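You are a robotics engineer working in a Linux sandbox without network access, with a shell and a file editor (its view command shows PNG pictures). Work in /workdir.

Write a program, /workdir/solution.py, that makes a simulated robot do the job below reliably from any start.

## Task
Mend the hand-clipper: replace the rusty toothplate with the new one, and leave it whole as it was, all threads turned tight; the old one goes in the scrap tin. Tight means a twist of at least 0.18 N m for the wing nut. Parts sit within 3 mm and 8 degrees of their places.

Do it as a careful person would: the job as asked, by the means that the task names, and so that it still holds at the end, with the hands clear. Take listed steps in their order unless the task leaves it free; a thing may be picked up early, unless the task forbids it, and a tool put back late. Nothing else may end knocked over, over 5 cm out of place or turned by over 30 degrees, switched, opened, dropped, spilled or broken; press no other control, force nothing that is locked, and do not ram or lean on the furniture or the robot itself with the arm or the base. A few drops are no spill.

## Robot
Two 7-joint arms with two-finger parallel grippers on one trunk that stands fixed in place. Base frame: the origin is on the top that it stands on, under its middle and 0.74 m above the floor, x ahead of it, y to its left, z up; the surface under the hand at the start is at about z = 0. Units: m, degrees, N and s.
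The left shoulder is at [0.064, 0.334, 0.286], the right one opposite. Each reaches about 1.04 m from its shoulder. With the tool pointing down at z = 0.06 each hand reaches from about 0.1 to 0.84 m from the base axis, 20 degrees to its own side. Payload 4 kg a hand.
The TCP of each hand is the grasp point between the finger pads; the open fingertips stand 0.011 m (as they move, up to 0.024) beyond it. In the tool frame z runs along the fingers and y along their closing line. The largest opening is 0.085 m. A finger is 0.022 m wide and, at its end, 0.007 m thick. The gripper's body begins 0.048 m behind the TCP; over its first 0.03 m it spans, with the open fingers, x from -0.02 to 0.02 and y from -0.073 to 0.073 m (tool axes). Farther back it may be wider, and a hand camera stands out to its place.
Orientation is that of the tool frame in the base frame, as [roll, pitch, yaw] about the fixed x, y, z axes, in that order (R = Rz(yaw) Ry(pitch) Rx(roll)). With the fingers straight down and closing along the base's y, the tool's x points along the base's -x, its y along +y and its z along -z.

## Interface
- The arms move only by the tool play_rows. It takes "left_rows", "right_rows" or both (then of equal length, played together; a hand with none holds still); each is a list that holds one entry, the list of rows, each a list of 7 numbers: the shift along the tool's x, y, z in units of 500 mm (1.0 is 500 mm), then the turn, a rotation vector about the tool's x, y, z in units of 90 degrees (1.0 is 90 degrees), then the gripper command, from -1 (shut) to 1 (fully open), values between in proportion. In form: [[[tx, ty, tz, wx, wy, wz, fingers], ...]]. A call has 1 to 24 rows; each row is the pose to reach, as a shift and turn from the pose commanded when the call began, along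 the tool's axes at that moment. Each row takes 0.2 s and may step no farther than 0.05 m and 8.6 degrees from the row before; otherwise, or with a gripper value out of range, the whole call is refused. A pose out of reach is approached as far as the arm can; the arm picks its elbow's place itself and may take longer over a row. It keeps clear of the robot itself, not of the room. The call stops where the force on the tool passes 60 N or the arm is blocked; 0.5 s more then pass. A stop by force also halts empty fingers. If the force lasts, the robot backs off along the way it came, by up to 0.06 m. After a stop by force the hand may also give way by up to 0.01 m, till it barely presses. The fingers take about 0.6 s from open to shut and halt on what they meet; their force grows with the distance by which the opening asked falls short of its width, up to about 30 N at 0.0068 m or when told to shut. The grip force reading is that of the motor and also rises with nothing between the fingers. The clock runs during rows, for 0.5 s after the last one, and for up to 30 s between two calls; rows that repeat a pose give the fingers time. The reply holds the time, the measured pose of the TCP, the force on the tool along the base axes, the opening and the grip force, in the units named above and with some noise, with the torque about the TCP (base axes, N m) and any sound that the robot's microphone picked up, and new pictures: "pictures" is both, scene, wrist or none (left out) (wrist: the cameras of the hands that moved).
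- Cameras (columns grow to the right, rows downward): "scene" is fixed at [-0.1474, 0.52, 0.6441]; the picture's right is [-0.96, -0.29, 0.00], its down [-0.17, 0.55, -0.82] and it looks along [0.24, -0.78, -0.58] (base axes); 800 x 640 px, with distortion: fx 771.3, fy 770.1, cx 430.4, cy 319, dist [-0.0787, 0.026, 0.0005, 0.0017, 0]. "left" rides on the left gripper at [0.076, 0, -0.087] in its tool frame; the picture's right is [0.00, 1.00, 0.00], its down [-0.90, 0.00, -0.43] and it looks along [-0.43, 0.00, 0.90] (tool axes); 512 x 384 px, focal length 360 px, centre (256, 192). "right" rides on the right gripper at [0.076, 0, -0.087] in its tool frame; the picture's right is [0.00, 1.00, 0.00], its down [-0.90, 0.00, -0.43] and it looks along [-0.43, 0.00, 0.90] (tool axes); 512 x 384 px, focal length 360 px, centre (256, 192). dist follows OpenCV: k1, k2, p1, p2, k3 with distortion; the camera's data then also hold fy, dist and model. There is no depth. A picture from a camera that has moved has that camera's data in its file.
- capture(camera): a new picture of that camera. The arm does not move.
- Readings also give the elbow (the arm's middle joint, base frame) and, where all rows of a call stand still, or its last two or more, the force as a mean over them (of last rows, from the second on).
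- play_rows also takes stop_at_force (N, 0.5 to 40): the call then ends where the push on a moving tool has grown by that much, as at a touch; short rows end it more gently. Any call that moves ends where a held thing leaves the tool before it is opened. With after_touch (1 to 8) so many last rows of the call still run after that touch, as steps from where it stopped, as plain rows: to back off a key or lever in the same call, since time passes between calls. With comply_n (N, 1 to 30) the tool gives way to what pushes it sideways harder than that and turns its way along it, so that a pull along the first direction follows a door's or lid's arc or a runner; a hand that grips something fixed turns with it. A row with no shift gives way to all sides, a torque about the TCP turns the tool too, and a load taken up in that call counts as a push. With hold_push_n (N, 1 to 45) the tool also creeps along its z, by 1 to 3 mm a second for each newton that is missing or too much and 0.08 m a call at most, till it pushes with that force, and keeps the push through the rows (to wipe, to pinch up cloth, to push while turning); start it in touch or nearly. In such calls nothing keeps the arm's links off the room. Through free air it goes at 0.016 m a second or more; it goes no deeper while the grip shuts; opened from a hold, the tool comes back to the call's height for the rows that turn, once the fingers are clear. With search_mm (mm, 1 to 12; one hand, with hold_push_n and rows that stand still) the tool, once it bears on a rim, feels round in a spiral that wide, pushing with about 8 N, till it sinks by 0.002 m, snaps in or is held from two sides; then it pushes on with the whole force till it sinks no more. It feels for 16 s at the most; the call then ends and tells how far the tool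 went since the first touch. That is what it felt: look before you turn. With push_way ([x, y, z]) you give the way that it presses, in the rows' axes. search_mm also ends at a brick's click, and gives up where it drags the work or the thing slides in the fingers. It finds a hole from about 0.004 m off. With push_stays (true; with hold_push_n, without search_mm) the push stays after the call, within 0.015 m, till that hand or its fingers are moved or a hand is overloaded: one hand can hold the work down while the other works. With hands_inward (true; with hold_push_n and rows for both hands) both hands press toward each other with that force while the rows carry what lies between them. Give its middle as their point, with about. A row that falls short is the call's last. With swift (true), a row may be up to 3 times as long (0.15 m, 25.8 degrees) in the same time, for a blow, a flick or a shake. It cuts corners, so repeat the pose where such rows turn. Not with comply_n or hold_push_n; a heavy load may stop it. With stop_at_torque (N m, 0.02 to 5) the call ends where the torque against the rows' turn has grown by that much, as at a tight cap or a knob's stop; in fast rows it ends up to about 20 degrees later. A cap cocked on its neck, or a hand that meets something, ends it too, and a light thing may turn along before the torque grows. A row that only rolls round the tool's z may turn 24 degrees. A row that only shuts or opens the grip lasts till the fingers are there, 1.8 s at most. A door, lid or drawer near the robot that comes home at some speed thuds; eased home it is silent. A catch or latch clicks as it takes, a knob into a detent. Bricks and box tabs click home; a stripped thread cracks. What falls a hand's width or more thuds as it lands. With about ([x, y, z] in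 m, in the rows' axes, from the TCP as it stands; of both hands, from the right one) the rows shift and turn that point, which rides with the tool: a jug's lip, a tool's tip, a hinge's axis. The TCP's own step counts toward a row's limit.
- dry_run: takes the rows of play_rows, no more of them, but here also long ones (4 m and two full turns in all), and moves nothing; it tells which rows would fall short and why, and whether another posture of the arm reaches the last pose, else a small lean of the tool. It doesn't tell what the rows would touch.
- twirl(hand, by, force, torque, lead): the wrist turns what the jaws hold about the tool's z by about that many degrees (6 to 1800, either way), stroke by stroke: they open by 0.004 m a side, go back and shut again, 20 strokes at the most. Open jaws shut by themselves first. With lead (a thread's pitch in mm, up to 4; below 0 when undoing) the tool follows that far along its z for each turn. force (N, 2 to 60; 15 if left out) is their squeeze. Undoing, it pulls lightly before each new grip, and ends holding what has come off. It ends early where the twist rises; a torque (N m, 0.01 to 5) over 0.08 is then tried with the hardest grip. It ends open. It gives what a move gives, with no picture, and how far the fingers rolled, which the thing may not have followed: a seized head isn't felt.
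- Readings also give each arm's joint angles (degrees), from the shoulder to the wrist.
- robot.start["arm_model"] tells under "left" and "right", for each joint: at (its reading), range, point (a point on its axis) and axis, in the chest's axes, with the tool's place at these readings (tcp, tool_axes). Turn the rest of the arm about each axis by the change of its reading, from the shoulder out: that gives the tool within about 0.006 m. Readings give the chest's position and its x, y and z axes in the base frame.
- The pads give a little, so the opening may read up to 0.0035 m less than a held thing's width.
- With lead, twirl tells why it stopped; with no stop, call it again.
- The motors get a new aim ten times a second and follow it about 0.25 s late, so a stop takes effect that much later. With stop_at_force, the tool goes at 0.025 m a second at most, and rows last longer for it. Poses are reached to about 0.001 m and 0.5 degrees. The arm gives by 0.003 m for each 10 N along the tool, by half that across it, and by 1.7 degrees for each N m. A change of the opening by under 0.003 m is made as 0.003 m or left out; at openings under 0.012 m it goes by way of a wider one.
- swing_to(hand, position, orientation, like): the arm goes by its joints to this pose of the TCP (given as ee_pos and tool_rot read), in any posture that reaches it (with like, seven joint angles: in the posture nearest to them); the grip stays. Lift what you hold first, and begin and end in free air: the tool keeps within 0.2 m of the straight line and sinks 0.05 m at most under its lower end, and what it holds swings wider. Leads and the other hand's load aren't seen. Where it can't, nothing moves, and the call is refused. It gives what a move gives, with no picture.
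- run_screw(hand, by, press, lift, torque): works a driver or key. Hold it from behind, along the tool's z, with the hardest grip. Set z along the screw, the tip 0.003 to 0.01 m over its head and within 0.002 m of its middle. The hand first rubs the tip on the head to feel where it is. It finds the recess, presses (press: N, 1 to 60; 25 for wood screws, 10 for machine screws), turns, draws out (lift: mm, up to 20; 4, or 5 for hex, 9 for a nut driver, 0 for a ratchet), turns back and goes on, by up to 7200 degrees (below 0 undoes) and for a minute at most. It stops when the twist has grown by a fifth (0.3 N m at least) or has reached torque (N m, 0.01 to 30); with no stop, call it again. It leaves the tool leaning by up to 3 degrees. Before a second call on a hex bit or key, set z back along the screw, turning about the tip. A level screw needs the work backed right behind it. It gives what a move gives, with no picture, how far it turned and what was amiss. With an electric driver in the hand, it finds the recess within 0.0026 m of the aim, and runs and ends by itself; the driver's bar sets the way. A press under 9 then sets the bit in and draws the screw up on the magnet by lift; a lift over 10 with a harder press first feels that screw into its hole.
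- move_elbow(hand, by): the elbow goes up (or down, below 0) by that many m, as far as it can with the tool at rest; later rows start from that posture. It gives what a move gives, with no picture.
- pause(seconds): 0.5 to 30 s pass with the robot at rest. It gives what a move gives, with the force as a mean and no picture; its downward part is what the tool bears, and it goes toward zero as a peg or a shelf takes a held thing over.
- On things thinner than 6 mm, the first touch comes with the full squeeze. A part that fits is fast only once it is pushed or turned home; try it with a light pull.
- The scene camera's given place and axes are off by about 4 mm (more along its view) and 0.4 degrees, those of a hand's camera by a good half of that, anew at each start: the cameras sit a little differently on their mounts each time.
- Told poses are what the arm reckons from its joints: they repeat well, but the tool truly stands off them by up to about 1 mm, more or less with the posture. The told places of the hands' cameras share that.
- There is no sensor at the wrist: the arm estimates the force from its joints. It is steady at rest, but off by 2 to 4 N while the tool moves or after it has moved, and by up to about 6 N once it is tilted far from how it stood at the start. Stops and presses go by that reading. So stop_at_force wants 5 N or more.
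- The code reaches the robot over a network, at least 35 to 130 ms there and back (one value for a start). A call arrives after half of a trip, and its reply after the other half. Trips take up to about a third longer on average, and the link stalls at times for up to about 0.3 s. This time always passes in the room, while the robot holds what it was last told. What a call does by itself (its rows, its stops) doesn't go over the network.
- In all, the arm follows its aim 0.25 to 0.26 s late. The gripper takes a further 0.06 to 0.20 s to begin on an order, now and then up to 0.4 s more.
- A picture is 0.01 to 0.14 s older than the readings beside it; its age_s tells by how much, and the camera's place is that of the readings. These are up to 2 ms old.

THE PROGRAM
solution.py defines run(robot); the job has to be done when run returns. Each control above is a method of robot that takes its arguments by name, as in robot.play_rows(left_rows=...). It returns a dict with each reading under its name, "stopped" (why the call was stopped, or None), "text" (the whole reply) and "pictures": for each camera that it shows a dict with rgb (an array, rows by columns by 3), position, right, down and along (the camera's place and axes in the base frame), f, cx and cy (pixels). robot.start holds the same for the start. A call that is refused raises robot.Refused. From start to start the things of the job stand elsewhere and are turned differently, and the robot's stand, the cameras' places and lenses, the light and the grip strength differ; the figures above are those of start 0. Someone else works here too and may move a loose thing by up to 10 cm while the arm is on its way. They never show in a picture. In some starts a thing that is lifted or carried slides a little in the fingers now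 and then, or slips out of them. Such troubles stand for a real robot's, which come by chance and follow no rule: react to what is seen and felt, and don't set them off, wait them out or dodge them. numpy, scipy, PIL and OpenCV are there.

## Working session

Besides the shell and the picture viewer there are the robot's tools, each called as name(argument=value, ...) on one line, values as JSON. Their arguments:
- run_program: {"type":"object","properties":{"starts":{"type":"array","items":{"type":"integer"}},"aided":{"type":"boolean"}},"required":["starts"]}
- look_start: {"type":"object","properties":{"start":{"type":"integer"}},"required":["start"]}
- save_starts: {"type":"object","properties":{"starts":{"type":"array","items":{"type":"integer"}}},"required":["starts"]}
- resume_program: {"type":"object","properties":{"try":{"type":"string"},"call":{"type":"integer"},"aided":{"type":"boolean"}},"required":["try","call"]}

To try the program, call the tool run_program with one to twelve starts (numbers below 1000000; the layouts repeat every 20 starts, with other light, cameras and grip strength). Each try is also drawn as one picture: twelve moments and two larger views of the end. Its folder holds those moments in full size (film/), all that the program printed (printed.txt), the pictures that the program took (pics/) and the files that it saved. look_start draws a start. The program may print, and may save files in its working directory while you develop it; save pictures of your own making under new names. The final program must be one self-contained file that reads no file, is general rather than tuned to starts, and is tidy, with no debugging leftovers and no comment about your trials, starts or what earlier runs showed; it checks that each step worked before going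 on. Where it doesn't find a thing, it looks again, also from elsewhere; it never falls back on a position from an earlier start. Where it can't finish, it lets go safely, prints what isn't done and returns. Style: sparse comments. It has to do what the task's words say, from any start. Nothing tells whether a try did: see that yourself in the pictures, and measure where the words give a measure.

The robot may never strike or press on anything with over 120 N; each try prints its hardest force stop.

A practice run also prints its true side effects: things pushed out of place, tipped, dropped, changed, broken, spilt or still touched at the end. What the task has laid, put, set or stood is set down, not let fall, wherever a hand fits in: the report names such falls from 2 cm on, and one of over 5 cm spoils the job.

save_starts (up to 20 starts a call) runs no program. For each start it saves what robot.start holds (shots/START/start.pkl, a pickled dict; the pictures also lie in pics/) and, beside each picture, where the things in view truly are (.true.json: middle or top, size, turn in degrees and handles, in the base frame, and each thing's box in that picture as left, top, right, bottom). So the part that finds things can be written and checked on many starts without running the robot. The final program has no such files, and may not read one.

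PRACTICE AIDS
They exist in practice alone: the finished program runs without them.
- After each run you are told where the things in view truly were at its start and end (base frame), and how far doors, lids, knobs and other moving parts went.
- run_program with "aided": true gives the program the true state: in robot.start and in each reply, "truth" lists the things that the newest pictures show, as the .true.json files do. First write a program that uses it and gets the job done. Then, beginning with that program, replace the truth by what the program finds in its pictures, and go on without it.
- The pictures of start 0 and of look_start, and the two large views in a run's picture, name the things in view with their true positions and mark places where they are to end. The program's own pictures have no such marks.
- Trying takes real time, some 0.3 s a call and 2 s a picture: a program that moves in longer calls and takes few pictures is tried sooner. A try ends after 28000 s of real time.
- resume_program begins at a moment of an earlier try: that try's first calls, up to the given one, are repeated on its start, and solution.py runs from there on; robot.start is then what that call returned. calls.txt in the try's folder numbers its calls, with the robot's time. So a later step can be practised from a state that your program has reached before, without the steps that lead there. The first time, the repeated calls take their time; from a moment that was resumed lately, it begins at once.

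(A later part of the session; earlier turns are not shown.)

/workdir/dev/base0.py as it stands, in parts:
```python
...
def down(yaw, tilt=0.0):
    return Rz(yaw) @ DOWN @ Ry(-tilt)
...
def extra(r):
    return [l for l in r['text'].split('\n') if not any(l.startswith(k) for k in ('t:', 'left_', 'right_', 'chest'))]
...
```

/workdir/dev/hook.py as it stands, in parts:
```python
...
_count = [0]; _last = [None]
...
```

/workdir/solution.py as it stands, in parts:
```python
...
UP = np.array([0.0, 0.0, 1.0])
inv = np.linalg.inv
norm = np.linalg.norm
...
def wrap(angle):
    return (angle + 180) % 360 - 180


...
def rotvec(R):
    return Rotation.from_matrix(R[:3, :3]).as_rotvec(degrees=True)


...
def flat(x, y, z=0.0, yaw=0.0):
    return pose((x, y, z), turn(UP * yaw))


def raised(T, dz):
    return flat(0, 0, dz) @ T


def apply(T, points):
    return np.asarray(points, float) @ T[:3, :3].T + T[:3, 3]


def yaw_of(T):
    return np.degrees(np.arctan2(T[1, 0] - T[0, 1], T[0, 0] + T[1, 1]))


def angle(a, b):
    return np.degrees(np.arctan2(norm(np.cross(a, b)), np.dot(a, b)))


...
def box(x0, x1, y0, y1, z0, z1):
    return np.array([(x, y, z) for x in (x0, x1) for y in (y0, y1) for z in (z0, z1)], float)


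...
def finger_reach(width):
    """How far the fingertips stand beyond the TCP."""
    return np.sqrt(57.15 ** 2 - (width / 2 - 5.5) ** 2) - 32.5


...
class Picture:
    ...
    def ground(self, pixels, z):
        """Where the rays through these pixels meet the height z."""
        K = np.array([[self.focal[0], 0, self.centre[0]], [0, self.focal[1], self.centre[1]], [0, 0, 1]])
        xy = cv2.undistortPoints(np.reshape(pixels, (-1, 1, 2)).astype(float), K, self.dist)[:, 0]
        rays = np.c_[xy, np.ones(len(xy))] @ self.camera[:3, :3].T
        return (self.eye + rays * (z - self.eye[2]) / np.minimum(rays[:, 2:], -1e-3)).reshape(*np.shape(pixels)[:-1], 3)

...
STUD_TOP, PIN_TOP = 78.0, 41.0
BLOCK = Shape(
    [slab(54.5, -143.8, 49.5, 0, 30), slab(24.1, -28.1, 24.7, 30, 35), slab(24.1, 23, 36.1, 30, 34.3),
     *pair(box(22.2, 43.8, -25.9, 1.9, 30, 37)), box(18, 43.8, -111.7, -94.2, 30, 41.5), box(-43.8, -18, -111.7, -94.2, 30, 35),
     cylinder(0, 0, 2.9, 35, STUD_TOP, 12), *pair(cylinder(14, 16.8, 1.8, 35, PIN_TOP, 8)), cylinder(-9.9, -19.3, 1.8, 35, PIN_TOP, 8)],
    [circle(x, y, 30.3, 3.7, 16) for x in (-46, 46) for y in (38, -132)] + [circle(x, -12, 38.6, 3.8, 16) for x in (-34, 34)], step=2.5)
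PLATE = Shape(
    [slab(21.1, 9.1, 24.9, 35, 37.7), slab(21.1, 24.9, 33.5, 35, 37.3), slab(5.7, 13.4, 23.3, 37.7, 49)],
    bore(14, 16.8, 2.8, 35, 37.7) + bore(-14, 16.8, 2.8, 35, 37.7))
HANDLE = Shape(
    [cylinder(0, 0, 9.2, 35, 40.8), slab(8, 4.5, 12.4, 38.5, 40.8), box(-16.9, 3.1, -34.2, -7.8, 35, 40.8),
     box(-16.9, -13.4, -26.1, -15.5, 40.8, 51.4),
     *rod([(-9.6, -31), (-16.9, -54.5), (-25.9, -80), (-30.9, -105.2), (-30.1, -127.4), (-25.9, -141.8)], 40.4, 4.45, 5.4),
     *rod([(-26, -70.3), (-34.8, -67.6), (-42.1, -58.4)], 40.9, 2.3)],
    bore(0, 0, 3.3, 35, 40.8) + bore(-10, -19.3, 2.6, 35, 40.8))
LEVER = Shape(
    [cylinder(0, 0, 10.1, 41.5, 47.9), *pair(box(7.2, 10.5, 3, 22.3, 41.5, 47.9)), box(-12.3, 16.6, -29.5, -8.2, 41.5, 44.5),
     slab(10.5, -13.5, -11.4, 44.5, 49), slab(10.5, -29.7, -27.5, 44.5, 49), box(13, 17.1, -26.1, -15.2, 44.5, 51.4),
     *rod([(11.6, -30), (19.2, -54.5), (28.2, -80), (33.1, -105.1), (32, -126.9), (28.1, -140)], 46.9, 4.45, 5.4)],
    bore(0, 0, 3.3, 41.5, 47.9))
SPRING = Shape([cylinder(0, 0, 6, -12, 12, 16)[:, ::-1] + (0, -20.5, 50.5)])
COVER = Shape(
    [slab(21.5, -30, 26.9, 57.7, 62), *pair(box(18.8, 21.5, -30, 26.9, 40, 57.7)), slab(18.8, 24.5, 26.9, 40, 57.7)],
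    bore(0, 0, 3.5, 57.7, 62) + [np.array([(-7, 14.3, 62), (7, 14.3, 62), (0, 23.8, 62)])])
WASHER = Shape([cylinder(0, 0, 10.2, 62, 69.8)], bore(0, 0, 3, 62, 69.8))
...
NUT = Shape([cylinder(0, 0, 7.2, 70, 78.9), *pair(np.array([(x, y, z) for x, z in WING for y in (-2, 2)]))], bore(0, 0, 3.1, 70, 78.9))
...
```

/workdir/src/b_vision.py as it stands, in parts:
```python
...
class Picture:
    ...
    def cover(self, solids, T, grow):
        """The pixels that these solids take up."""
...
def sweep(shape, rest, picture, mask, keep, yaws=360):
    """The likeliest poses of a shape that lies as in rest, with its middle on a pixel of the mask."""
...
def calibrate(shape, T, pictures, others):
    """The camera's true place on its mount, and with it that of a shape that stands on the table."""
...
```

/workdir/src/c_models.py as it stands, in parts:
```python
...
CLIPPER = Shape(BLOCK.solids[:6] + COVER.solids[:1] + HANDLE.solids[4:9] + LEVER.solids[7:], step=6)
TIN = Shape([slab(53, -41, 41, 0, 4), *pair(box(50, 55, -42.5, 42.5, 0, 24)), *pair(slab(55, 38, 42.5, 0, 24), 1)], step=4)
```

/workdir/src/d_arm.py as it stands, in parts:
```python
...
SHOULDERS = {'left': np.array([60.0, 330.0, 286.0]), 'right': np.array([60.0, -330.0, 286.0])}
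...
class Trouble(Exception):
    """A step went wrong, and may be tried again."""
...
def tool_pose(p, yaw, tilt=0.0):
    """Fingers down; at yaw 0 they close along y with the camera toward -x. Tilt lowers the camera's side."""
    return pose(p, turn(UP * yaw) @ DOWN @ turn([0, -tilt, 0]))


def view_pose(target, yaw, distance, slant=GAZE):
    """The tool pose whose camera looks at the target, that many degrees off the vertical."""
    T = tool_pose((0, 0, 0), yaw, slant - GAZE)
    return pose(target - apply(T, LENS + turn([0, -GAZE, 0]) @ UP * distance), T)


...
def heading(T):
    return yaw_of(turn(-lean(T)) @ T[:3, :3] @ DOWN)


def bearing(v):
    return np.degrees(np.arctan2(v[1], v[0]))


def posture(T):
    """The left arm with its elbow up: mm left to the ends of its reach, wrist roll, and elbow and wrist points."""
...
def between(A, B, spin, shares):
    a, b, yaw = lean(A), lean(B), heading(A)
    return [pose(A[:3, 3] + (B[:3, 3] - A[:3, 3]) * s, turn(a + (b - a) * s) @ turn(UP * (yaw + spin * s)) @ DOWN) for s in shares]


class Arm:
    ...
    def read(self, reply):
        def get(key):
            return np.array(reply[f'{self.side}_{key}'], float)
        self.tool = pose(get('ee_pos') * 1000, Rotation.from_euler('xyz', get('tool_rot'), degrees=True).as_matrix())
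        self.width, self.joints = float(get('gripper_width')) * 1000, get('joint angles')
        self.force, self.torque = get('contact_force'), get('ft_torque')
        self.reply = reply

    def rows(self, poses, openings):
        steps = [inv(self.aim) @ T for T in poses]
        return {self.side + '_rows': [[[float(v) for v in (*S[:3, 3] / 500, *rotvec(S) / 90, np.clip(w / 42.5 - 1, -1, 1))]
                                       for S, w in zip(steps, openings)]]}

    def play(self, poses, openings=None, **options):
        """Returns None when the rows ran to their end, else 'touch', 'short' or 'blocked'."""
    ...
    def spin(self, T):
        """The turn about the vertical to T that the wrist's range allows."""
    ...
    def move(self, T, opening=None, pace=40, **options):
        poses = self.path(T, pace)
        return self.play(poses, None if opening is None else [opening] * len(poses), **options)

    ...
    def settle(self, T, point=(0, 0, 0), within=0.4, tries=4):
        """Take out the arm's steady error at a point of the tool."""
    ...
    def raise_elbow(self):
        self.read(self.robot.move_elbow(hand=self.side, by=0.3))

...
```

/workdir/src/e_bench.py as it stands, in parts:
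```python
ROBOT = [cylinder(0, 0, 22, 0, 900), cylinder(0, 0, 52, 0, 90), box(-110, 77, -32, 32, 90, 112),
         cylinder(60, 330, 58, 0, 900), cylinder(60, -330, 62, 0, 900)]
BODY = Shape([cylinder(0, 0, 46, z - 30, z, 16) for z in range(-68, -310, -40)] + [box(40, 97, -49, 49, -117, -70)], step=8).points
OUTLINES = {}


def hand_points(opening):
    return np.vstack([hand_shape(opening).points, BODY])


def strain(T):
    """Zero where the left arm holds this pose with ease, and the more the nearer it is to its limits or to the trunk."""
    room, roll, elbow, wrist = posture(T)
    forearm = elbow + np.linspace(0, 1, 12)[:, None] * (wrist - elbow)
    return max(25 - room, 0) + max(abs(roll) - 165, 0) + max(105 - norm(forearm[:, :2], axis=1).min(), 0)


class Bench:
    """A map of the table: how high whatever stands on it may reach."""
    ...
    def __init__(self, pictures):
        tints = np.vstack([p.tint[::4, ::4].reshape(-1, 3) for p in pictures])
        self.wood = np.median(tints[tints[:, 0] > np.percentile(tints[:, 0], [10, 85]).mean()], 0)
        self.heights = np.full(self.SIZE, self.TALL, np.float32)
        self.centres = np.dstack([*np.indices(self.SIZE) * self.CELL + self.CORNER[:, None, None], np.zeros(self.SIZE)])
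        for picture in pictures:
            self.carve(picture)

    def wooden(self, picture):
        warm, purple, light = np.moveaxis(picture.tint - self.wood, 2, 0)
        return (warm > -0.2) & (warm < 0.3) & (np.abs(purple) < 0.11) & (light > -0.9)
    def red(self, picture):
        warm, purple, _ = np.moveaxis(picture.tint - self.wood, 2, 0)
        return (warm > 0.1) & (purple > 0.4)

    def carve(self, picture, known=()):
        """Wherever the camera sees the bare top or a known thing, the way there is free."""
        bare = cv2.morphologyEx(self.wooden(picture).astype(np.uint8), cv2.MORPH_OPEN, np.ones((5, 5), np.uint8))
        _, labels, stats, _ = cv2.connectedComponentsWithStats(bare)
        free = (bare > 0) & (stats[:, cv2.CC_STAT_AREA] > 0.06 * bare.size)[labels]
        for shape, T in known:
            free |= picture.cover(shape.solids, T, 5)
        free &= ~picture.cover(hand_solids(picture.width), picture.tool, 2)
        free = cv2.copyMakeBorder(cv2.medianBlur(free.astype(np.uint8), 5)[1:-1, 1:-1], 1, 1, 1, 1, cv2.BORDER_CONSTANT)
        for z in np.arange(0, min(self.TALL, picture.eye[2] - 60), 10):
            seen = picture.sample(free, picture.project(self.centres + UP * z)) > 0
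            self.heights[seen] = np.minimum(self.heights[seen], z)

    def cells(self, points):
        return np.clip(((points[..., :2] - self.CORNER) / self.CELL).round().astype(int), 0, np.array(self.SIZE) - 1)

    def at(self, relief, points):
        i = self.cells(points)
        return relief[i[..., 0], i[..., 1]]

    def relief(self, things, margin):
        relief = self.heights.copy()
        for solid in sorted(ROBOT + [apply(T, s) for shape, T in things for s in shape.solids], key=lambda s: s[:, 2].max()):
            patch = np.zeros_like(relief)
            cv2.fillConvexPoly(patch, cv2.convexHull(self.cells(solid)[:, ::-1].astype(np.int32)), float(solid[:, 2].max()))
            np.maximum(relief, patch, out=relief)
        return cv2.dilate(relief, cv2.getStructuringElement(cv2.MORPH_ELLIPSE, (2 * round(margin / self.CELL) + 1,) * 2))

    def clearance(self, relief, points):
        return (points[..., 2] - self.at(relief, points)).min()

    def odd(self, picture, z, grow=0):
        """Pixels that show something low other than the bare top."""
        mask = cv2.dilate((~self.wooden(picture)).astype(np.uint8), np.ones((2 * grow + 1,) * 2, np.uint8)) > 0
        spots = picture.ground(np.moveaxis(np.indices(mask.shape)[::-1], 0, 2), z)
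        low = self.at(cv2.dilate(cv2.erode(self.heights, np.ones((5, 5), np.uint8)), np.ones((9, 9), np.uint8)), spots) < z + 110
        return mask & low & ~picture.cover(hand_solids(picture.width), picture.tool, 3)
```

View /tmp/m1.png

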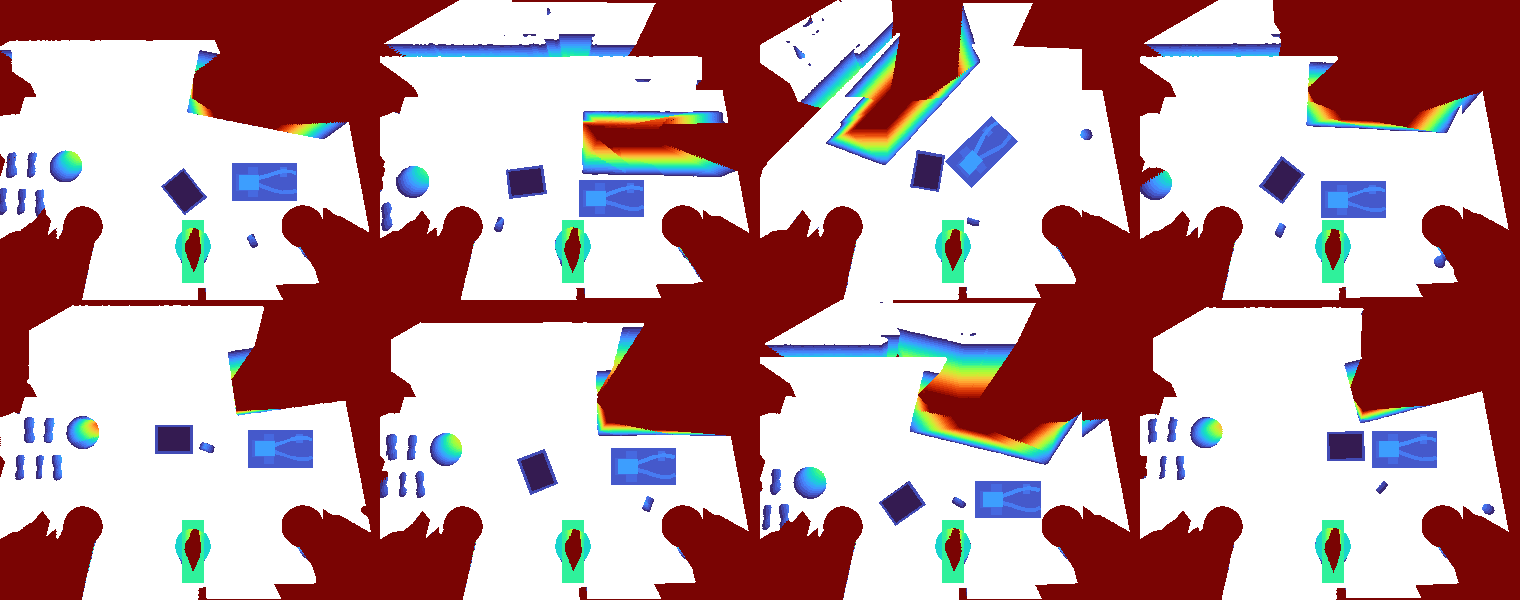

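```bash
cd /workdir; python - <<'E'
s=open('src/e_bench.py').read()
s=s.replace("OUTLINES = {}\n","")
s=s.replace('''    def carve(self, picture, known=()):
        """Wherever the camera sees the bare top or a known thing, the way there is free."""''','''    def carve(self, picture):
        """Wherever the camera sees the bare top, the way there is free."""''')
s=s.replace('''        for shape, T in known:
            free |= picture.cover(shape.solids, T, 5)
''','')
s=s.replace('''            self.carve(picture)

''','''            self.carve(picture)
        self.explain(ROBOT[:3], np.eye(4))

''',1)
i=s.index("    def relief("); j=s.index("    def clearance(")
s=s[:i]+'''    def tops(self, solids):
        tops = np.zeros(self.SIZE, np.float32)
        for solid in sorted(solids, key=lambda s: s[:, 2].max()):
            cv2.fillConvexPoly(tops, cv2.convexHull(self.cells(solid)[:, ::-1].astype(np.int32)), float(solid[:, 2].max()))
        return tops

    def widen(self, relief, margin):
        return cv2.dilate(relief, cv2.getStructuringElement(cv2.MORPH_ELLIPSE, (2 * round(margin / self.CELL) + 1,) * 2))

    def explain(self, solids, T):
        """A thing of known shape stands here, and is kept track of by itself from now on."""
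        self.heights[self.widen(self.tops([apply(T, s) for s in solids]), 12) > 0] = 0

    def relief(self, things, margin):
        return self.widen(np.maximum(self.heights, self.tops(ROBOT + [apply(T, s) for shape, T in things for s in shape.solids])), margin)

'''+s[j:]
open('src/e_bench.py','w').write(s)
s=open('src/d_arm.py').read()
s=s.replace('''    def rows(self, poses''','''    @property
    def place(self):
        return self.tool

    def rows(self, poses''')
open('src/d_arm.py','w').write(s)
E
cat > src/f_hand.py <<'E'


LEVEL = (3, 3, 0, 0, 0, 5)
SURVEY = [(380, 0, 400, 0, -15), (400, 230, 400, 30, -15), (350, 200, 400, 180, 0), (330, 20, 400, 180, -5),
          (450, -110, 370, 180, -12), (300, -130, 400, 180, -10), (240, -120, 400, 90, -22)]


class Part:
    """tip, yaws: where the fingertips go on it. entry: how far over its seat its hole meets the stud or pins."""

    def __init__(self, name, shape, tip, yaws, width, opening, entry, turns=(0,)):
        self.name, self.shape, self.tip, self.yaws, self.turns = name, shape, np.array(tip, float), yaws, turns
        self.width, self.opening, self.entry = width, opening, entry
        self.carrier, self.offset, self.fitted = None, None, False

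    @property
    def place(self):
        return self.offset if self.carrier is None else self.carrier.place @ self.offset

    @property
    def middle(self):
        return apply(self.place, self.shape.middle)

    def set(self, place, carrier=None):
        self.carrier, self.offset = carrier, place if carrier is None else inv(carrier.place) @ place

    def grip(self, yaw, tilt=0):
        return tool_pose(self.tip + UP * 10 * abs(np.sin(np.radians(tilt))), yaw, tilt) @ flat(0, 0, -finger_reach(self.width))


def lying(shape, T, z=0.0):
    return raised(T, z - apply(T, shape.corners)[:, 2].min())


class Worker:
    """Finds the things, and takes them from place to place with the left hand."""

    def __init__(self, robot):
        self.arm, self.idle = Arm(robot, 'left'), Arm(robot, 'right')
        self.nut = Part('wing nut', NUT, (0, 0, 72.5), (0, 180), 14, 45, 8, (0, 180))
        self.washer = Part('washer', WASHER, (0, 0, 63.4), range(0, 360, 30), 20, 34, 16, range(0, 360, 30))
        self.cover = Part('head cover', COVER, (0, 0, 50), (90, 270), 42.8, 57, 20.3)
        self.lever = Part('finger lever', LEVER, (17.2, -48, 42.9), (287.3,), 9.3, 20, 36.5)
        self.spring = Part('spring', SPRING, (0, -20.5, 47), (90, 270), 24, 34, 0)
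        self.handle = Part('thumb handle', HANDLE, (-14.5, -47, 36.5), (252.7,), 9.3, 20, 43)
        self.old = Part('rusty toothplate', PLATE, (0, 18.4, 40.5), (90, 270), 11.6, 24, 6)
        self.new = Part('new toothplate', PLATE, (0, 18.4, 40.5), (270, 90), 11.6, 24, 6)
        self.parts = [self.nut, self.washer, self.cover, self.lever, self.spring, self.handle, self.old, self.new]
        self.bench = self.block = self.tin = None

    def cargo(self):
        return [p for p in self.parts if p.carrier is self.arm or p.carrier and p.carrier.carrier is self.arm]

    def things(self, *skip):
        things = [(BLOCK, self.block), (TIN, self.tin)] + [(p.shape, p.place) for p in self.parts if p not in skip]
        return [(shape, T) for shape, T in things if T is not None]

    def screens(self, part):
        """The other things that may hide some of this one."""
        return [(s, T) for s, T in self.things(part) if norm(apply(T, s.middle) - part.middle) < s.radius + part.shape.radius + 40]

    def body(self, opening):
        """Points of the hand and of what it holds, in the tool's frame."""
        return np.vstack([hand_points(opening)] + [apply(inv(self.arm.tool) @ p.place, p.shape.points) for p in self.cargo()])

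    def go(self, T, opening=None):
        if self.arm.move(T, opening):
            raise Trouble('the arm did not get where it was sent')

    def travel(self, T, opening=None):
        """Straight to T where that is free, else up, across and down."""
        arm = self.arm
        relief, body = self.bench.relief(self.things(*self.cargo()), 12), self.body(max(arm.width, opening or 0))
        tops = np.arange(max(arm.aim[2, 3], T[2, 3]), 430, 12)
        for A, B in [(arm.aim, T)] + [(raised(arm.aim, z - arm.aim[2, 3]), raised(T, z - T[2, 3])) for z in tops]:
            if all(self.bench.clearance(relief, apply(P, body)) > 8 for P in between(A, B, arm.spin(T), np.linspace(0, 1, 40))):
                break
        else:
            raise Trouble('there is no free way')
        if A[2, 3] > arm.aim[2, 3] + 1:
            self.go(A)
        self.go(B, opening)
        if B[2, 3] > T[2, 3] + 1:
            self.go(T)

    def hardship(self, T, relief, body, gap=0.5):
        return strain(T) + 20 * np.clip(gap - self.bench.clearance(relief, apply(T, body)), 0, 50)

    def hover(self, T, least, opening=None):
        """Go to the lowest roomy place over T."""
        relief, body = self.bench.relief(self.things(*self.cargo()), 12), self.body(opening or self.arm.width)
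        heights = [h for h in range(least, 200, 15) if self.bench.clearance(relief, apply(raised(T, h), body)) > 8]
        if not heights:
            raise Trouble('there is no room for the hand')
        self.travel(raised(T, heights[0]), opening)

    def view(self, target, distance, yaw=None):
        """A picture of the target, from the handiest side or from about that yaw."""
        relief, body = self.bench.relief(self.things(*self.cargo()), 18), self.body(85)
        yaw = heading(self.arm.aim) if yaw is None else yaw
        options = [(abs(wrap(y - yaw)) / 4 + abs(slant - GAZE) + far / 2, view_pose(target, y, distance + far, slant))
                   for y in range(0, 360, 15) for slant in (GAZE, 12, 0, 38, 50) for far in (0, 50, 120)]
        T = min(options, key=lambda o: o[0] + 3 * self.hardship(o[1], relief, body, 12))[1]
        self.travel(T, None if self.cargo() else 85)
        return self.arm.picture()

    def tour(self, rise=0):
        for x, y, z, yaw, tilt in SURVEY:
            self.arm.move(raised(self.arm.aim, max(340 - self.arm.aim[2, 3], 0)))
            self.arm.move(tool_pose((x + rise, y - rise, z), yaw, tilt))
            self.arm.raise_elbow()
            yield self.arm.picture()

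    def find_tin(self, pictures):
        fits = []
        for picture in pictures:
            mask = cv2.erode(self.bench.red(picture).astype(np.uint8), np.ones((21, 21), np.uint8)) > 0
            fits += [fit(TIN, T, [picture], (8, 8, 0, 0, 0, 8), others=[(p.shape, p.place) for p in self.cargo()]) + (score,)
                     for score, T in sweep(TIN, np.eye(4), picture, mask, 2, 180)]
        T, score, _ = max(fits, key=lambda f: f[1] + f[2], default=(None, 0, 0))
        if score > 0.3:
            self.tin = T
            self.bench.explain(TIN.solids, T)
        return score > 0.3

    def find_clipper(self, pictures):
        for picture in pictures:
            for _, T in sweep(CLIPPER, np.eye(4), picture, self.bench.odd(picture, 31, 8), 2):
                T, score = fit(CLIPPER, T, [picture], (8, 8, 0, 0, 0, 8))
                if score > 0.5:
                    self.block = T
                    self.bench.explain(BLOCK.solids, T)
                    return True
        return False

    def survey(self):
        arm, idle = self.arm, self.idle
        for hand in (arm, idle):
            hand.move(raised(hand.aim, max(340 - hand.aim[2, 3], 0)))
        now = bearing(idle.aim[:3, 3] - SHOULDERS['right'])
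        for way in (now, -80):
            idle.move(tool_pose(SHOULDERS['right'] + turn(UP * way) @ (300, 0, 114), heading(idle.aim) + way - now))
        idle.raise_elbow()
        pictures = list(self.tour())
        self.bench = Bench(pictures)
        if not (self.find_clipper(pictures[::-1]) and self.find_tin(pictures)):
            raise Trouble('the clipper or the tin is not to be seen')
        for part in self.parts[:-1]:
            part.set(self.block)
            part.fitted = True
        self.spring.set(self.block, self.lever)
        close = [self.view(apply(self.block, (0, -15, 40)), 215, yaw_of(self.block) + yaw) for yaw in (90, 0, 180, 255)]
        arm.mount, self.block = calibrate(BLOCK, self.block, close + pictures, (COVER, HANDLE, LEVER, PLATE, WASHER, NUT))
        for part in self.parts[:-1]:
            part.set(self.block, part.carrier)
        for picture in close:
            self.bench.carve(picture)
        self.find_tin(pictures)
        if not self.search(self.new, pictures):
            raise Trouble('the new toothplate is not to be seen')

    def search(self, part, pictures):
        """Looks all over these pictures for a part that lies on the table."""
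        shape, fits = part.shape, []
        for picture in pictures:
            mask = self.bench.odd(picture, 8, 2)
            for other, T in self.things(part):
                mask &= ~picture.cover(other.solids, T, 0)
            mask &= self.bench.at(self.bench.widen(self.bench.heights, 15), picture.ground(np.moveaxis(np.indices(mask.shape)[::-1], 0, 2), 8)) < 130
            fits += [fit(shape, T, [picture], LEVEL) for _, T in sweep(shape, lying(shape, np.eye(4)), picture, mask, 5)]
        fits = sorted([f for f in fits if f[1] > 0.45], key=lambda f: -f[1])[:8]
        fits = [fit(shape, T, pictures, LEVEL, others=self.things(part)) for T, _ in fits]
        T, score = max(fits, key=lambda f: f[1], default=(None, 0))
        if score > 0.3:
            part.set(T)
            self.bench.explain(shape.solids, T)
        return score > 0.3

    def spot(self, part, picture):
        """Looks for a part round its last known place."""
        guesses = [part.place]
        if not part.fitted:
            mask = picture.cover([part.shape.middle + box(-7, 7, -7, 7, -1, 1)], part.place, 0)
            guesses += [T for _, T in sweep(part.shape, part.place, picture, mask, 6, 360 // len(part.turns))]
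        T, score = max((fit(part.shape, T, [picture], LEVEL, others=self.screens(part)) for T in guesses), key=lambda f: f[1])
        if score > 0.4:
            part.set(T)
        return score > 0.4

    def choose_grip(self, part):
        loose = [p for p in self.parts if p is part or p.carrier is part or p.fitted and part.fitted]
        things = [t for t in self.things(*loose) if not (part.fitted and t[0] is BLOCK)]
        relief, wide, body = self.bench.relief(things, 3), self.bench.relief(things, 12), hand_points(part.opening)
        options = []
        for yaw in part.yaws:
            for tilt in (0,) if part.fitted else (0, -12, 12, -22, 22, -32, 32, -42):
                T = part.place @ part.grip(yaw, tilt)
                cost = self.hardship(T, relief, body) + self.hardship(T, wide, BODY, 8) + abs(wrap(heading(T) - heading(self.arm.aim))) / 40
                options.append((cost + abs(tilt) + 20 * bool(tilt), yaw, tilt))
        return min(options)[1:]

    def approach(self, part, yaw, tilt=0):
        T = part.place @ part.grip(yaw, tilt)
        self.go(raised(T, 22), part.opening)
        self.arm.settle(raised(T, 22), within=0.6)
        if self.arm.move(T, pace=5, stop_at_force=8):
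            self.go(raised(self.arm.aim, 30))
            raise Trouble(f'the fingers met something beside the {part.name}')
        self.arm.settle(T)

    def shut(self, part):
        self.arm.grip(0)
        if abs(self.arm.width - part.width + 0.7) > 3:
            self.let_go(part)
            raise Trouble(f'the {part.name} was not between the fingers')

    def let_go(self, part):
        self.arm.grip(part.opening)
        part.set(part.place)
        self.go(raised(self.arm.aim, 30))

    def reach_for(self, part, choose):
        """Comes over the part and looks, till it lies where it was thought to."""
        for _ in range(4):
            grip, before = choose(part), part.middle
            self.hover(part.place @ part.grip(*grip), 45, 85)
            if not self.spot(part, self.arm.picture()):
                self.recover(part)
            elif norm(part.middle - before) < 8 and choose(part) == grip:
                return grip
        raise Trouble(f'the {part.name} is not where it seemed to be')

    def recover(self, part):
        if not self.search(part, [self.view(part.middle, 330)]) and not self.search(part, list(self.tour())):
            raise Trouble(f'the {part.name} is lost')
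        part.fitted = False

    def pick(self, part):
        yaw, tilt = self.reach_for(part, self.choose_grip)
        self.approach(part, yaw, tilt)
        self.shut(part)
        picture = self.arm.picture()
        guesses = (part.place, self.arm.tool @ inv(part.grip(yaw, tilt)))
        guesses = [flat(*T[:2, 3], part.place[2, 3], yaw_of(T)) for T in guesses]
        part.set(max((fit(part.shape, T, [picture], LEVEL, others=self.screens(part)) for T in guesses), key=lambda f: f[1])[0], self.arm)
        if part.fitted:
            if self.arm.move(raised(self.arm.aim, part.entry + 4), pace=5, stop_at_force=15):
                raise Trouble(f'the {part.name} is stuck')
        else:
            self.go(raised(self.arm.aim, 20))
        part.fitted = False
        return tilt

    def regard(self, part, picture):
        """Sees whether the part has slid in the fingers."""
        frame, others = self.arm.tool @ flat(0, 0, finger_reach(part.width) - 5), self.screens(part)
        _, still = fit(part.shape, part.place, [picture], (0.02,) * 6, frame, others, (1, 0.8))
        T, slid = fit(part.shape, part.place, [picture], (3, 0.2, 3, 2, 6, 1), frame, others, (8, 6, 4, 2.5, 1.5, 1, 0.8))
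        if slid > still + 0.08:
            part.set(T, self.arm)

    def holding(self, part, goal):
        """The tool pose that brings the held part to goal."""
        return goal @ inv(part.offset)

    def parking(self, part):
        """A bare spot nearby, from which the part is easy to take again."""
        things, here = self.things(*self.cargo()), part.middle
        wide, near = self.bench.relief(things, 33), self.bench.relief(things, 12)
        spots = self.bench.centres[::4, ::4][wide[::4, ::4] == 0]
        spots = spots[(spots[:, 0] > 90) & (norm(spots - self.block[:3, 3], axis=1) < 480)]
        level = lying(part.shape, flat(*-part.shape.middle[:2]))
        options = [(norm(spot - here) + abs(swing) / 2, spot, swing) for spot in spots for swing in range(-180, 180, 30)]
        for _, spot, swing in sorted(options, key=lambda o: o[0]):
            goal = flat(*spot, yaw_of(part.place) + swing) @ level
            if self.bench.at(wide, apply(goal, part.shape.corners)).max() == 0:
                again = min(self.hardship(raised(goal @ part.grip(y), h), near, hand_points(85), 8) for y in part.yaws for h in (45,))
                if again + self.hardship(self.holding(part, goal), near, hand_points(part.opening), -2) == 0:
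                    return goal
        raise Trouble('there is no free spot on the table')

    def set_down(self, part, goal):
        """Lowers the part till it is borne, and lets go."""
        self.travel(raised(self.holding(part, goal), 25))
        self.regard(part, self.arm.picture())
        T = self.holding(part, goal)
        self.go(raised(T, 12))
        touched = self.arm.move(raised(T, -5), pace=2, stop_at_force=5)
        if touched != 'touch' or self.arm.tool[2, 3] > T[2, 3] + 4:
            self.go(raised(self.arm.aim, 20))
            raise Trouble(f'the {part.name} did not come down as it should')
        self.let_go(part)
        part.set(goal)

    def park(self, part):
        self.set_down(part, self.parking(part))
        if not self.spot(part, self.arm.picture()):
            self.recover(part)
E
cat > src/g_job.py <<'E'


PITCH = 1.0


class Job(Worker):
    def window(self):
        """The lower end of the half turn of the wrist that is freest over the stud."""
        relief, body = self.bench.relief([], 12), hand_points(self.nut.opening)
        grips = {yaw: self.block @ self.nut.grip(yaw) for yaw in range(-90, 300, 15)}
        rolls = {yaw: posture(grips[90])[1] + 90 - yaw for yaw in grips}
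        costs = {yaw: self.hardship(T, relief, body, 8) + max(abs(rolls[yaw]) - 120, 0) / 4 + 99 * (abs(rolls[yaw]) > 170) for yaw, T in grips.items()}
        return yaw_of(self.block) + min(range(-90, 120, 15), key=lambda low: sum(costs[low + a] for a in range(0, 181, 15)) + abs(low) / 50)

    def roll(self, by, lead=0.0, pace=18, **options):
        shares = np.linspace(0, 1, int(np.ceil(abs(by) / pace)) + 1)[1:]
        return self.arm.play(between(self.arm.aim, raised(self.arm.aim, lead * by / 360), by, shares), **options)

    def comes_off(self):
        """A light pull on the nut."""
        T, z = self.arm.aim, self.arm.tool[2, 3]
        self.arm.move(raised(T, 3))
        free = self.arm.tool[2, 3] > z + 1.8
        if not free:
            self.arm.move(T)
        return free

    def regrip(self, by):
        self.arm.grip(self.nut.opening)
        self.roll(by, pace=22.5)
        self.shut(self.nut)

    def grasp_nut(self, low):
        def choose(nut):
            return next(yaw for yaw in nut.yaws if (yaw_of(nut.place) + yaw - low + 20) % 360 < 180), 0
        grip = self.reach_for(self.nut, choose)
        self.approach(self.nut, *grip)
        self.shut(self.nut)
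        return grip[0]

    def unscrew(self):
        nut, arm, low = self.nut, self.arm, self.window()
        yaw = self.grasp_nut(low)
        for _ in range(26):
            self.roll(180 - wrap(heading(arm.aim) - low), PITCH, 15)
            if self.comes_off():
                nut.set(arm.tool @ inv(nut.grip(yaw)), arm)
                nut.fitted = False
                self.go(raised(arm.aim, 10))
                return self.park(nut)
            self.regrip(-180)
        raise Trouble('the wing nut does not come off')

    def take_off(self, part):
        self.pick(part)
        self.park(part)

    def scrap(self):
        part = self.old
        self.pick(part)
        for _ in range(3):
            before, goal = self.tin, self.in_tin(part)
            self.hover(self.holding(part, goal), 110)
            if not self.find_tin([self.arm.picture()]) and not self.find_tin([self.view(self.tin[:3, 3], 380)]):
                raise Trouble('the tin is not to be seen')
            if norm(self.tin[:3, 3] - before[:3, 3]) < 10:
                break
        self.set_down(part, self.in_tin(part))
        self.arm.picture()

    def in_tin(self, part):
        relief, body = self.bench.relief(self.things(*self.cargo()), 6), hand_points(part.opening)
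        options = []
        for swing in range(-180, 180, 20):
            for tilt in (0, -12, 12, -22, 22, -32, 32):
                T = lying(part.shape, tool_pose((0, 0, 0), heading(self.arm.aim) + swing, tilt) @ part.offset, 4)
                T = flat(*(self.tin[:3, 3] - apply(T, part.shape.middle))[:2]) @ T
                options.append((2 * self.hardship(self.holding(part, T), relief, body, -3) + angle(T[:3, 2], UP) + abs(swing) / 30, T))
        return min(options, key=lambda o: o[0])[1]

    def sight(self, part):
        picture = self.arm.picture()
        others = self.things()[2:]
        self.block = fit(BLOCK, self.block, [picture], (1, 1, 0, 0, 0, 0.3), self.block, others, (3, 2, 1.5, 1, 0.8))[0]
        self.regard(part, picture)

    def enter(self, part, turns):
        """Brings the hole of the held part onto the stud or the pins; returns its turn on the block."""
        arm = self.arm
        relief, body = self.bench.relief([], 12), hand_points(part.width)

        def tool(dz, turn, shift=(0, 0)):
            return self.holding(part, self.block @ flat(*shift, dz, turn))
        turn = min(turns, key=lambda t: self.hardship(tool(0, t), relief, body, 8) + abs(wrap(heading(tool(0, t)) - heading(arm.aim))) / 40)
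        self.travel(tool(part.entry + 14, turn))
        self.sight(part)
        for shift in ((0, 0), (0, 0), (0, 1), (0, -1), (1, 0), (-1, 0)):
            hole = apply(part.offset, (0, 0, STUD_TOP - part.entry))
            self.go(tool(part.entry + 3, turn))
            arm.settle(tool(part.entry + 3, turn), hole)
            self.sight(part)
            self.go(tool(part.entry + 3, turn, shift))
            arm.settle(tool(part.entry + 3, turn, shift), hole, 0.25)
            depth = min(part.entry, 7)
            arm.move(tool(part.entry - depth, turn, shift), pace=1.5, stop_at_force=5)
            if part is self.nut or arm.tool[2, 3] < tool(part.entry - 3.5, turn)[2, 3]:
                return turn
            self.go(raised(arm.aim, 5))
            self.sight(part)
        raise Trouble(f'the {part.name} does not go on')

    def put_on(self, part):
        while self.pick(part):
            self.park(part)
        turn = self.enter(part, part.turns)
        seat = self.block @ flat(0, 0, 0, turn)
        T = self.holding(part, seat)
        self.arm.picture()
        if not self.arm.move(raised(T, 3), pace=4, stop_at_force=7):
            self.arm.move(raised(T, -2), pace=1.5, stop_at_force=5)
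        self.arm.picture()
        if self.arm.tool[2, 3] > T[2, 3] + 2:
            raise Trouble(f'the {part.name} does not go home')
        self.let_go(part)
        part.set(seat)
        part.fitted = True
        self.arm.move(raised(self.arm.aim, 20), 85)
        if not self.spot(part, self.arm.picture()):
            raise Trouble(f'the {part.name} is not seated')

    def steps(self):
        off = (self.washer, self.cover, self.lever, self.handle)
        yield 'find the things', self.survey
        yield 'unscrew the wing nut', self.unscrew
        for part in off:
            yield f'take off the {part.name}', lambda: self.take_off(part)
        yield 'put the rusty toothplate in the tin', self.scrap
        for part in (self.new, *off[::-1]):
            yield f'put on the {part.name}', lambda: self.put_on(part)


def run(robot):
    job = Job(robot)
    for name, step in job.steps():
        step()
E
cat > dev/hook2.py <<'E'


import time as _time, traceback as _tb
_job = [None]
def _state():
    j = _job[0]
    if j is None: return None
    return dict(block=j.block, tin=j.tin, parts={p.name: (p.place, 'arm' if p.carrier is j.arm else p.carrier and p.carrier.name, p.fitted) for p in j.parts})
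def _p(T): return 'None' if T is None else '(%.1f %.1f %.1f y%.1f t%.1f)' % (*T[:3, 3], yaw_of(T), angle(T[:3, 2], UP))
_log = open('log.txt', 'w')
def _say(*a): print(*a, file=_log, flush=True)
_fit = fit
def fit(shape, T, pictures, *a, **k):
    R = _fit(shape, T, pictures, *a, **k)
    f = _sys._getframe(1); who = f.f_code.co_name
    if who.startswith('<'): who = f.f_back.f_code.co_name
    if who in ('regard', 'sight', 'pick'):
        D = inv(T) @ R[0]; _say('      fit', who, getattr(pictures[0], 'name', '')[:3], [n for n, v in globals().items() if v is shape][0], 'score %.2f' % R[1], 'd', D[:3, 3] + D[:3, :3] @ (0, 0, shape.low[2]) - (0, 0, shape.low[2]), rotvec(D))
    return R
def _trace(cls, name):
    real = getattr(cls, name)
    def f(self, *a, **k):
        r = real(self, *a, **k)
        part = a[0] if a and isinstance(a[0], Part) else None
        _say('   t%.0f' % self.arm.reply['t'], name, '#%d' % _count[0], part.name + ' ' + _p(part.place) if part else '', 'w%.1f' % self.arm.width, _p(r) if isinstance(r, np.ndarray) else r)
        return r
    setattr(cls, name, f)
for _n in 'spot search shut pick parking set_down enter window find_tin find_clipper recover'.split(): _trace(Job, _n)
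_played0 = Arm.play
def _played1(self, poses, openings=None, **o):
    r = _played0(self, poses, openings, **o)
    if r or o: _say('      play', o, r, 'at', self.tool[:3, 3], 'goal', poses[-1][:3, 3], 'F', self.force, 'tq', self.torque, 'q7', self.joints[6], [l[:100] for l in self.reply['text'].split('\n') if 'sound' in l or 'heard' in l])
    return r
Arm.play = _played1
_calls = [0]
class _Counted:
    def __init__(self, robot): self.__dict__['r'] = robot
    def __getattr__(self, n):
        v = getattr(self.r, n)
        if n in ('start', 'Refused'): return v
        def f(*a, **k):
            _calls[0] += 1; return v(*a, **k)
        return f
def _save(job, k):
    s = dict(_state(), heights=job.bench.heights, wood=job.bench.wood, mount=job.arm.mount, aim=job.arm.aim, opening=job.arm.opening, call=_calls[0], step=k, count=_count[0])
    _pickle.dump(s, open(f'state{k:02d}.sv', 'wb'))
def _load(job, s):
    job.block, job.tin, job.arm.mount = s['block'], s['tin'], s['mount']
    b = job.bench = Bench.__new__(Bench); b.heights, b.wood = s['heights'], s['wood']
    b.centres = np.dstack([*np.indices(b.SIZE) * b.CELL + b.CORNER[:, None, None], np.zeros(b.SIZE)])
    by = {p.name: p for p in job.parts}; by['arm'] = job.arm
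    for p in job.parts:
        place, c, p.fitted = s['parts'][p.name]
        if place is not None: p.set(place, by.get(c))
    job.arm.aim, job.arm.opening = s['aim'], s['opening']; _calls[0] = s['call']; _count[0] = s['count']
RESUME = None
def run(robot):
    job = _job[0] = Job(_Counted(robot)); first = 0
    if RESUME:
        import base64, zlib
        s = _pickle.loads(zlib.decompress(base64.b64decode(RESUME))); _load(job, s); first = s['step'] + 1
    for k, (name, step) in enumerate(job.steps()):
        if k < first: continue
        t0 = _time.process_time(); _say(k, name)
        try: job.attempt(name, step) if hasattr(job, 'attempt') else step()
        except Exception as e:
            _say(_tb.format_exc()); print('FAILED', k, name, repr(e), 'call', _calls[0]); job.arm.picture(); return
        _save(job, k); _say('   done call', _calls[0], 'cpu %.0f' % (_time.process_time() - t0))
        if k == 0: _say('   block', _p(job.block), 'mount', job.arm.mount[:3, 3], rotvec(job.arm.mount))
        if k == globals().get('STOP'): return
    if 'extra' in globals(): extra(job)
    print('ALL DONE t', job.arm.reply['t'], 'calls', _calls[0])
E
cat > dev/build.sh <<'E'
#!/bin/bash
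# build.sh [state.sv|-] [extra.py] ; env STOP=k
cd /workdir; cat src/*.py dev/hook.py dev/hook2.py > solution.py
if [ -n "$1" ] && [ "$1" != "-" ]; then python - "$1" >> solution.py <<'P'
import sys, base64, zlib, pickle
b = open(sys.argv[1], 'rb').read(); print('RESUME =', repr(base64.b64encode(zlib.compress(b)))); print('resume at call', pickle.loads(b)['call'], file=sys.stderr)
P
fi
[ -n "$2" ] && cat "$2" >> solution.py
[ -n "$STOP" ] && echo "STOP = $STOP" >> solution.py
python -m py_compile solution.py
E
chmod +x dev/build.sh; dev/build.sh; python -c "import pyflakes" 2>&1; wc -l solution.py
```

```text
Traceback (most recent call last):
  File "<string>", line 1, in <module>
    import pyflakes
ModuleNotFoundError: No module named 'pyflakes'
1168 solution.py
```

run_program(starts=[5], aided=true)

```text
start 5: the program ran to its end; ended at 373 s after 316 calls; force stops 0; side effects: hc teeth is still touched; picture: runs/013_start5/film.png
truly, at the start (base frame, m): new toothplate middle [0.134, -0.136, 0.007], turned -31.0 degrees; thumb handle middle [0.222, -0.229, 0.044], turned 0.0 degrees; finger lever middle [0.253, -0.224, 0.047], turned 0.0 degrees; head cover middle [0.24, -0.166, 0.051], turned 0.0 degrees; brass washer middle [0.24, -0.165, 0.066], turned 0.0 degrees; wing nut middle [0.24, -0.165, 0.079], turned 0.0 degrees; rusty toothplate middle [0.24, -0.143, 0.042], turned 0.0 degrees; scrap tin top [0.221, 0.109, 0.004], turned 144.0 degrees; clipper leaflet middle [0.524, -0.203, 0.133], turned -94.0 degrees
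truly, at the end (base frame, m): new toothplate middle [0.239, -0.145, 0.053], turned 0.0 degrees; thumb handle middle [0.391, 0.041, 0.008], turned 0.0 degrees; finger lever middle [0.32, -0.019, 0.005], turned 0.0 degrees; head cover middle [0.356, -0.165, 0.011], turned 0.0 degrees; brass washer middle [0.141, -0.212, 0.004], turned 0.0 degrees; rusty toothplate middle [0.221, 0.108, 0.011], turned 0.0 degrees; scrap tin middle [0.221, 0.109, 0.012], turned 144.0 degrees; clipper leaflet middle [0.524, -0.203, 0.133], turned -94.0 degrees
FAILED 7 put on the new toothplate Trouble('the new toothplate does not go on') call 315
```

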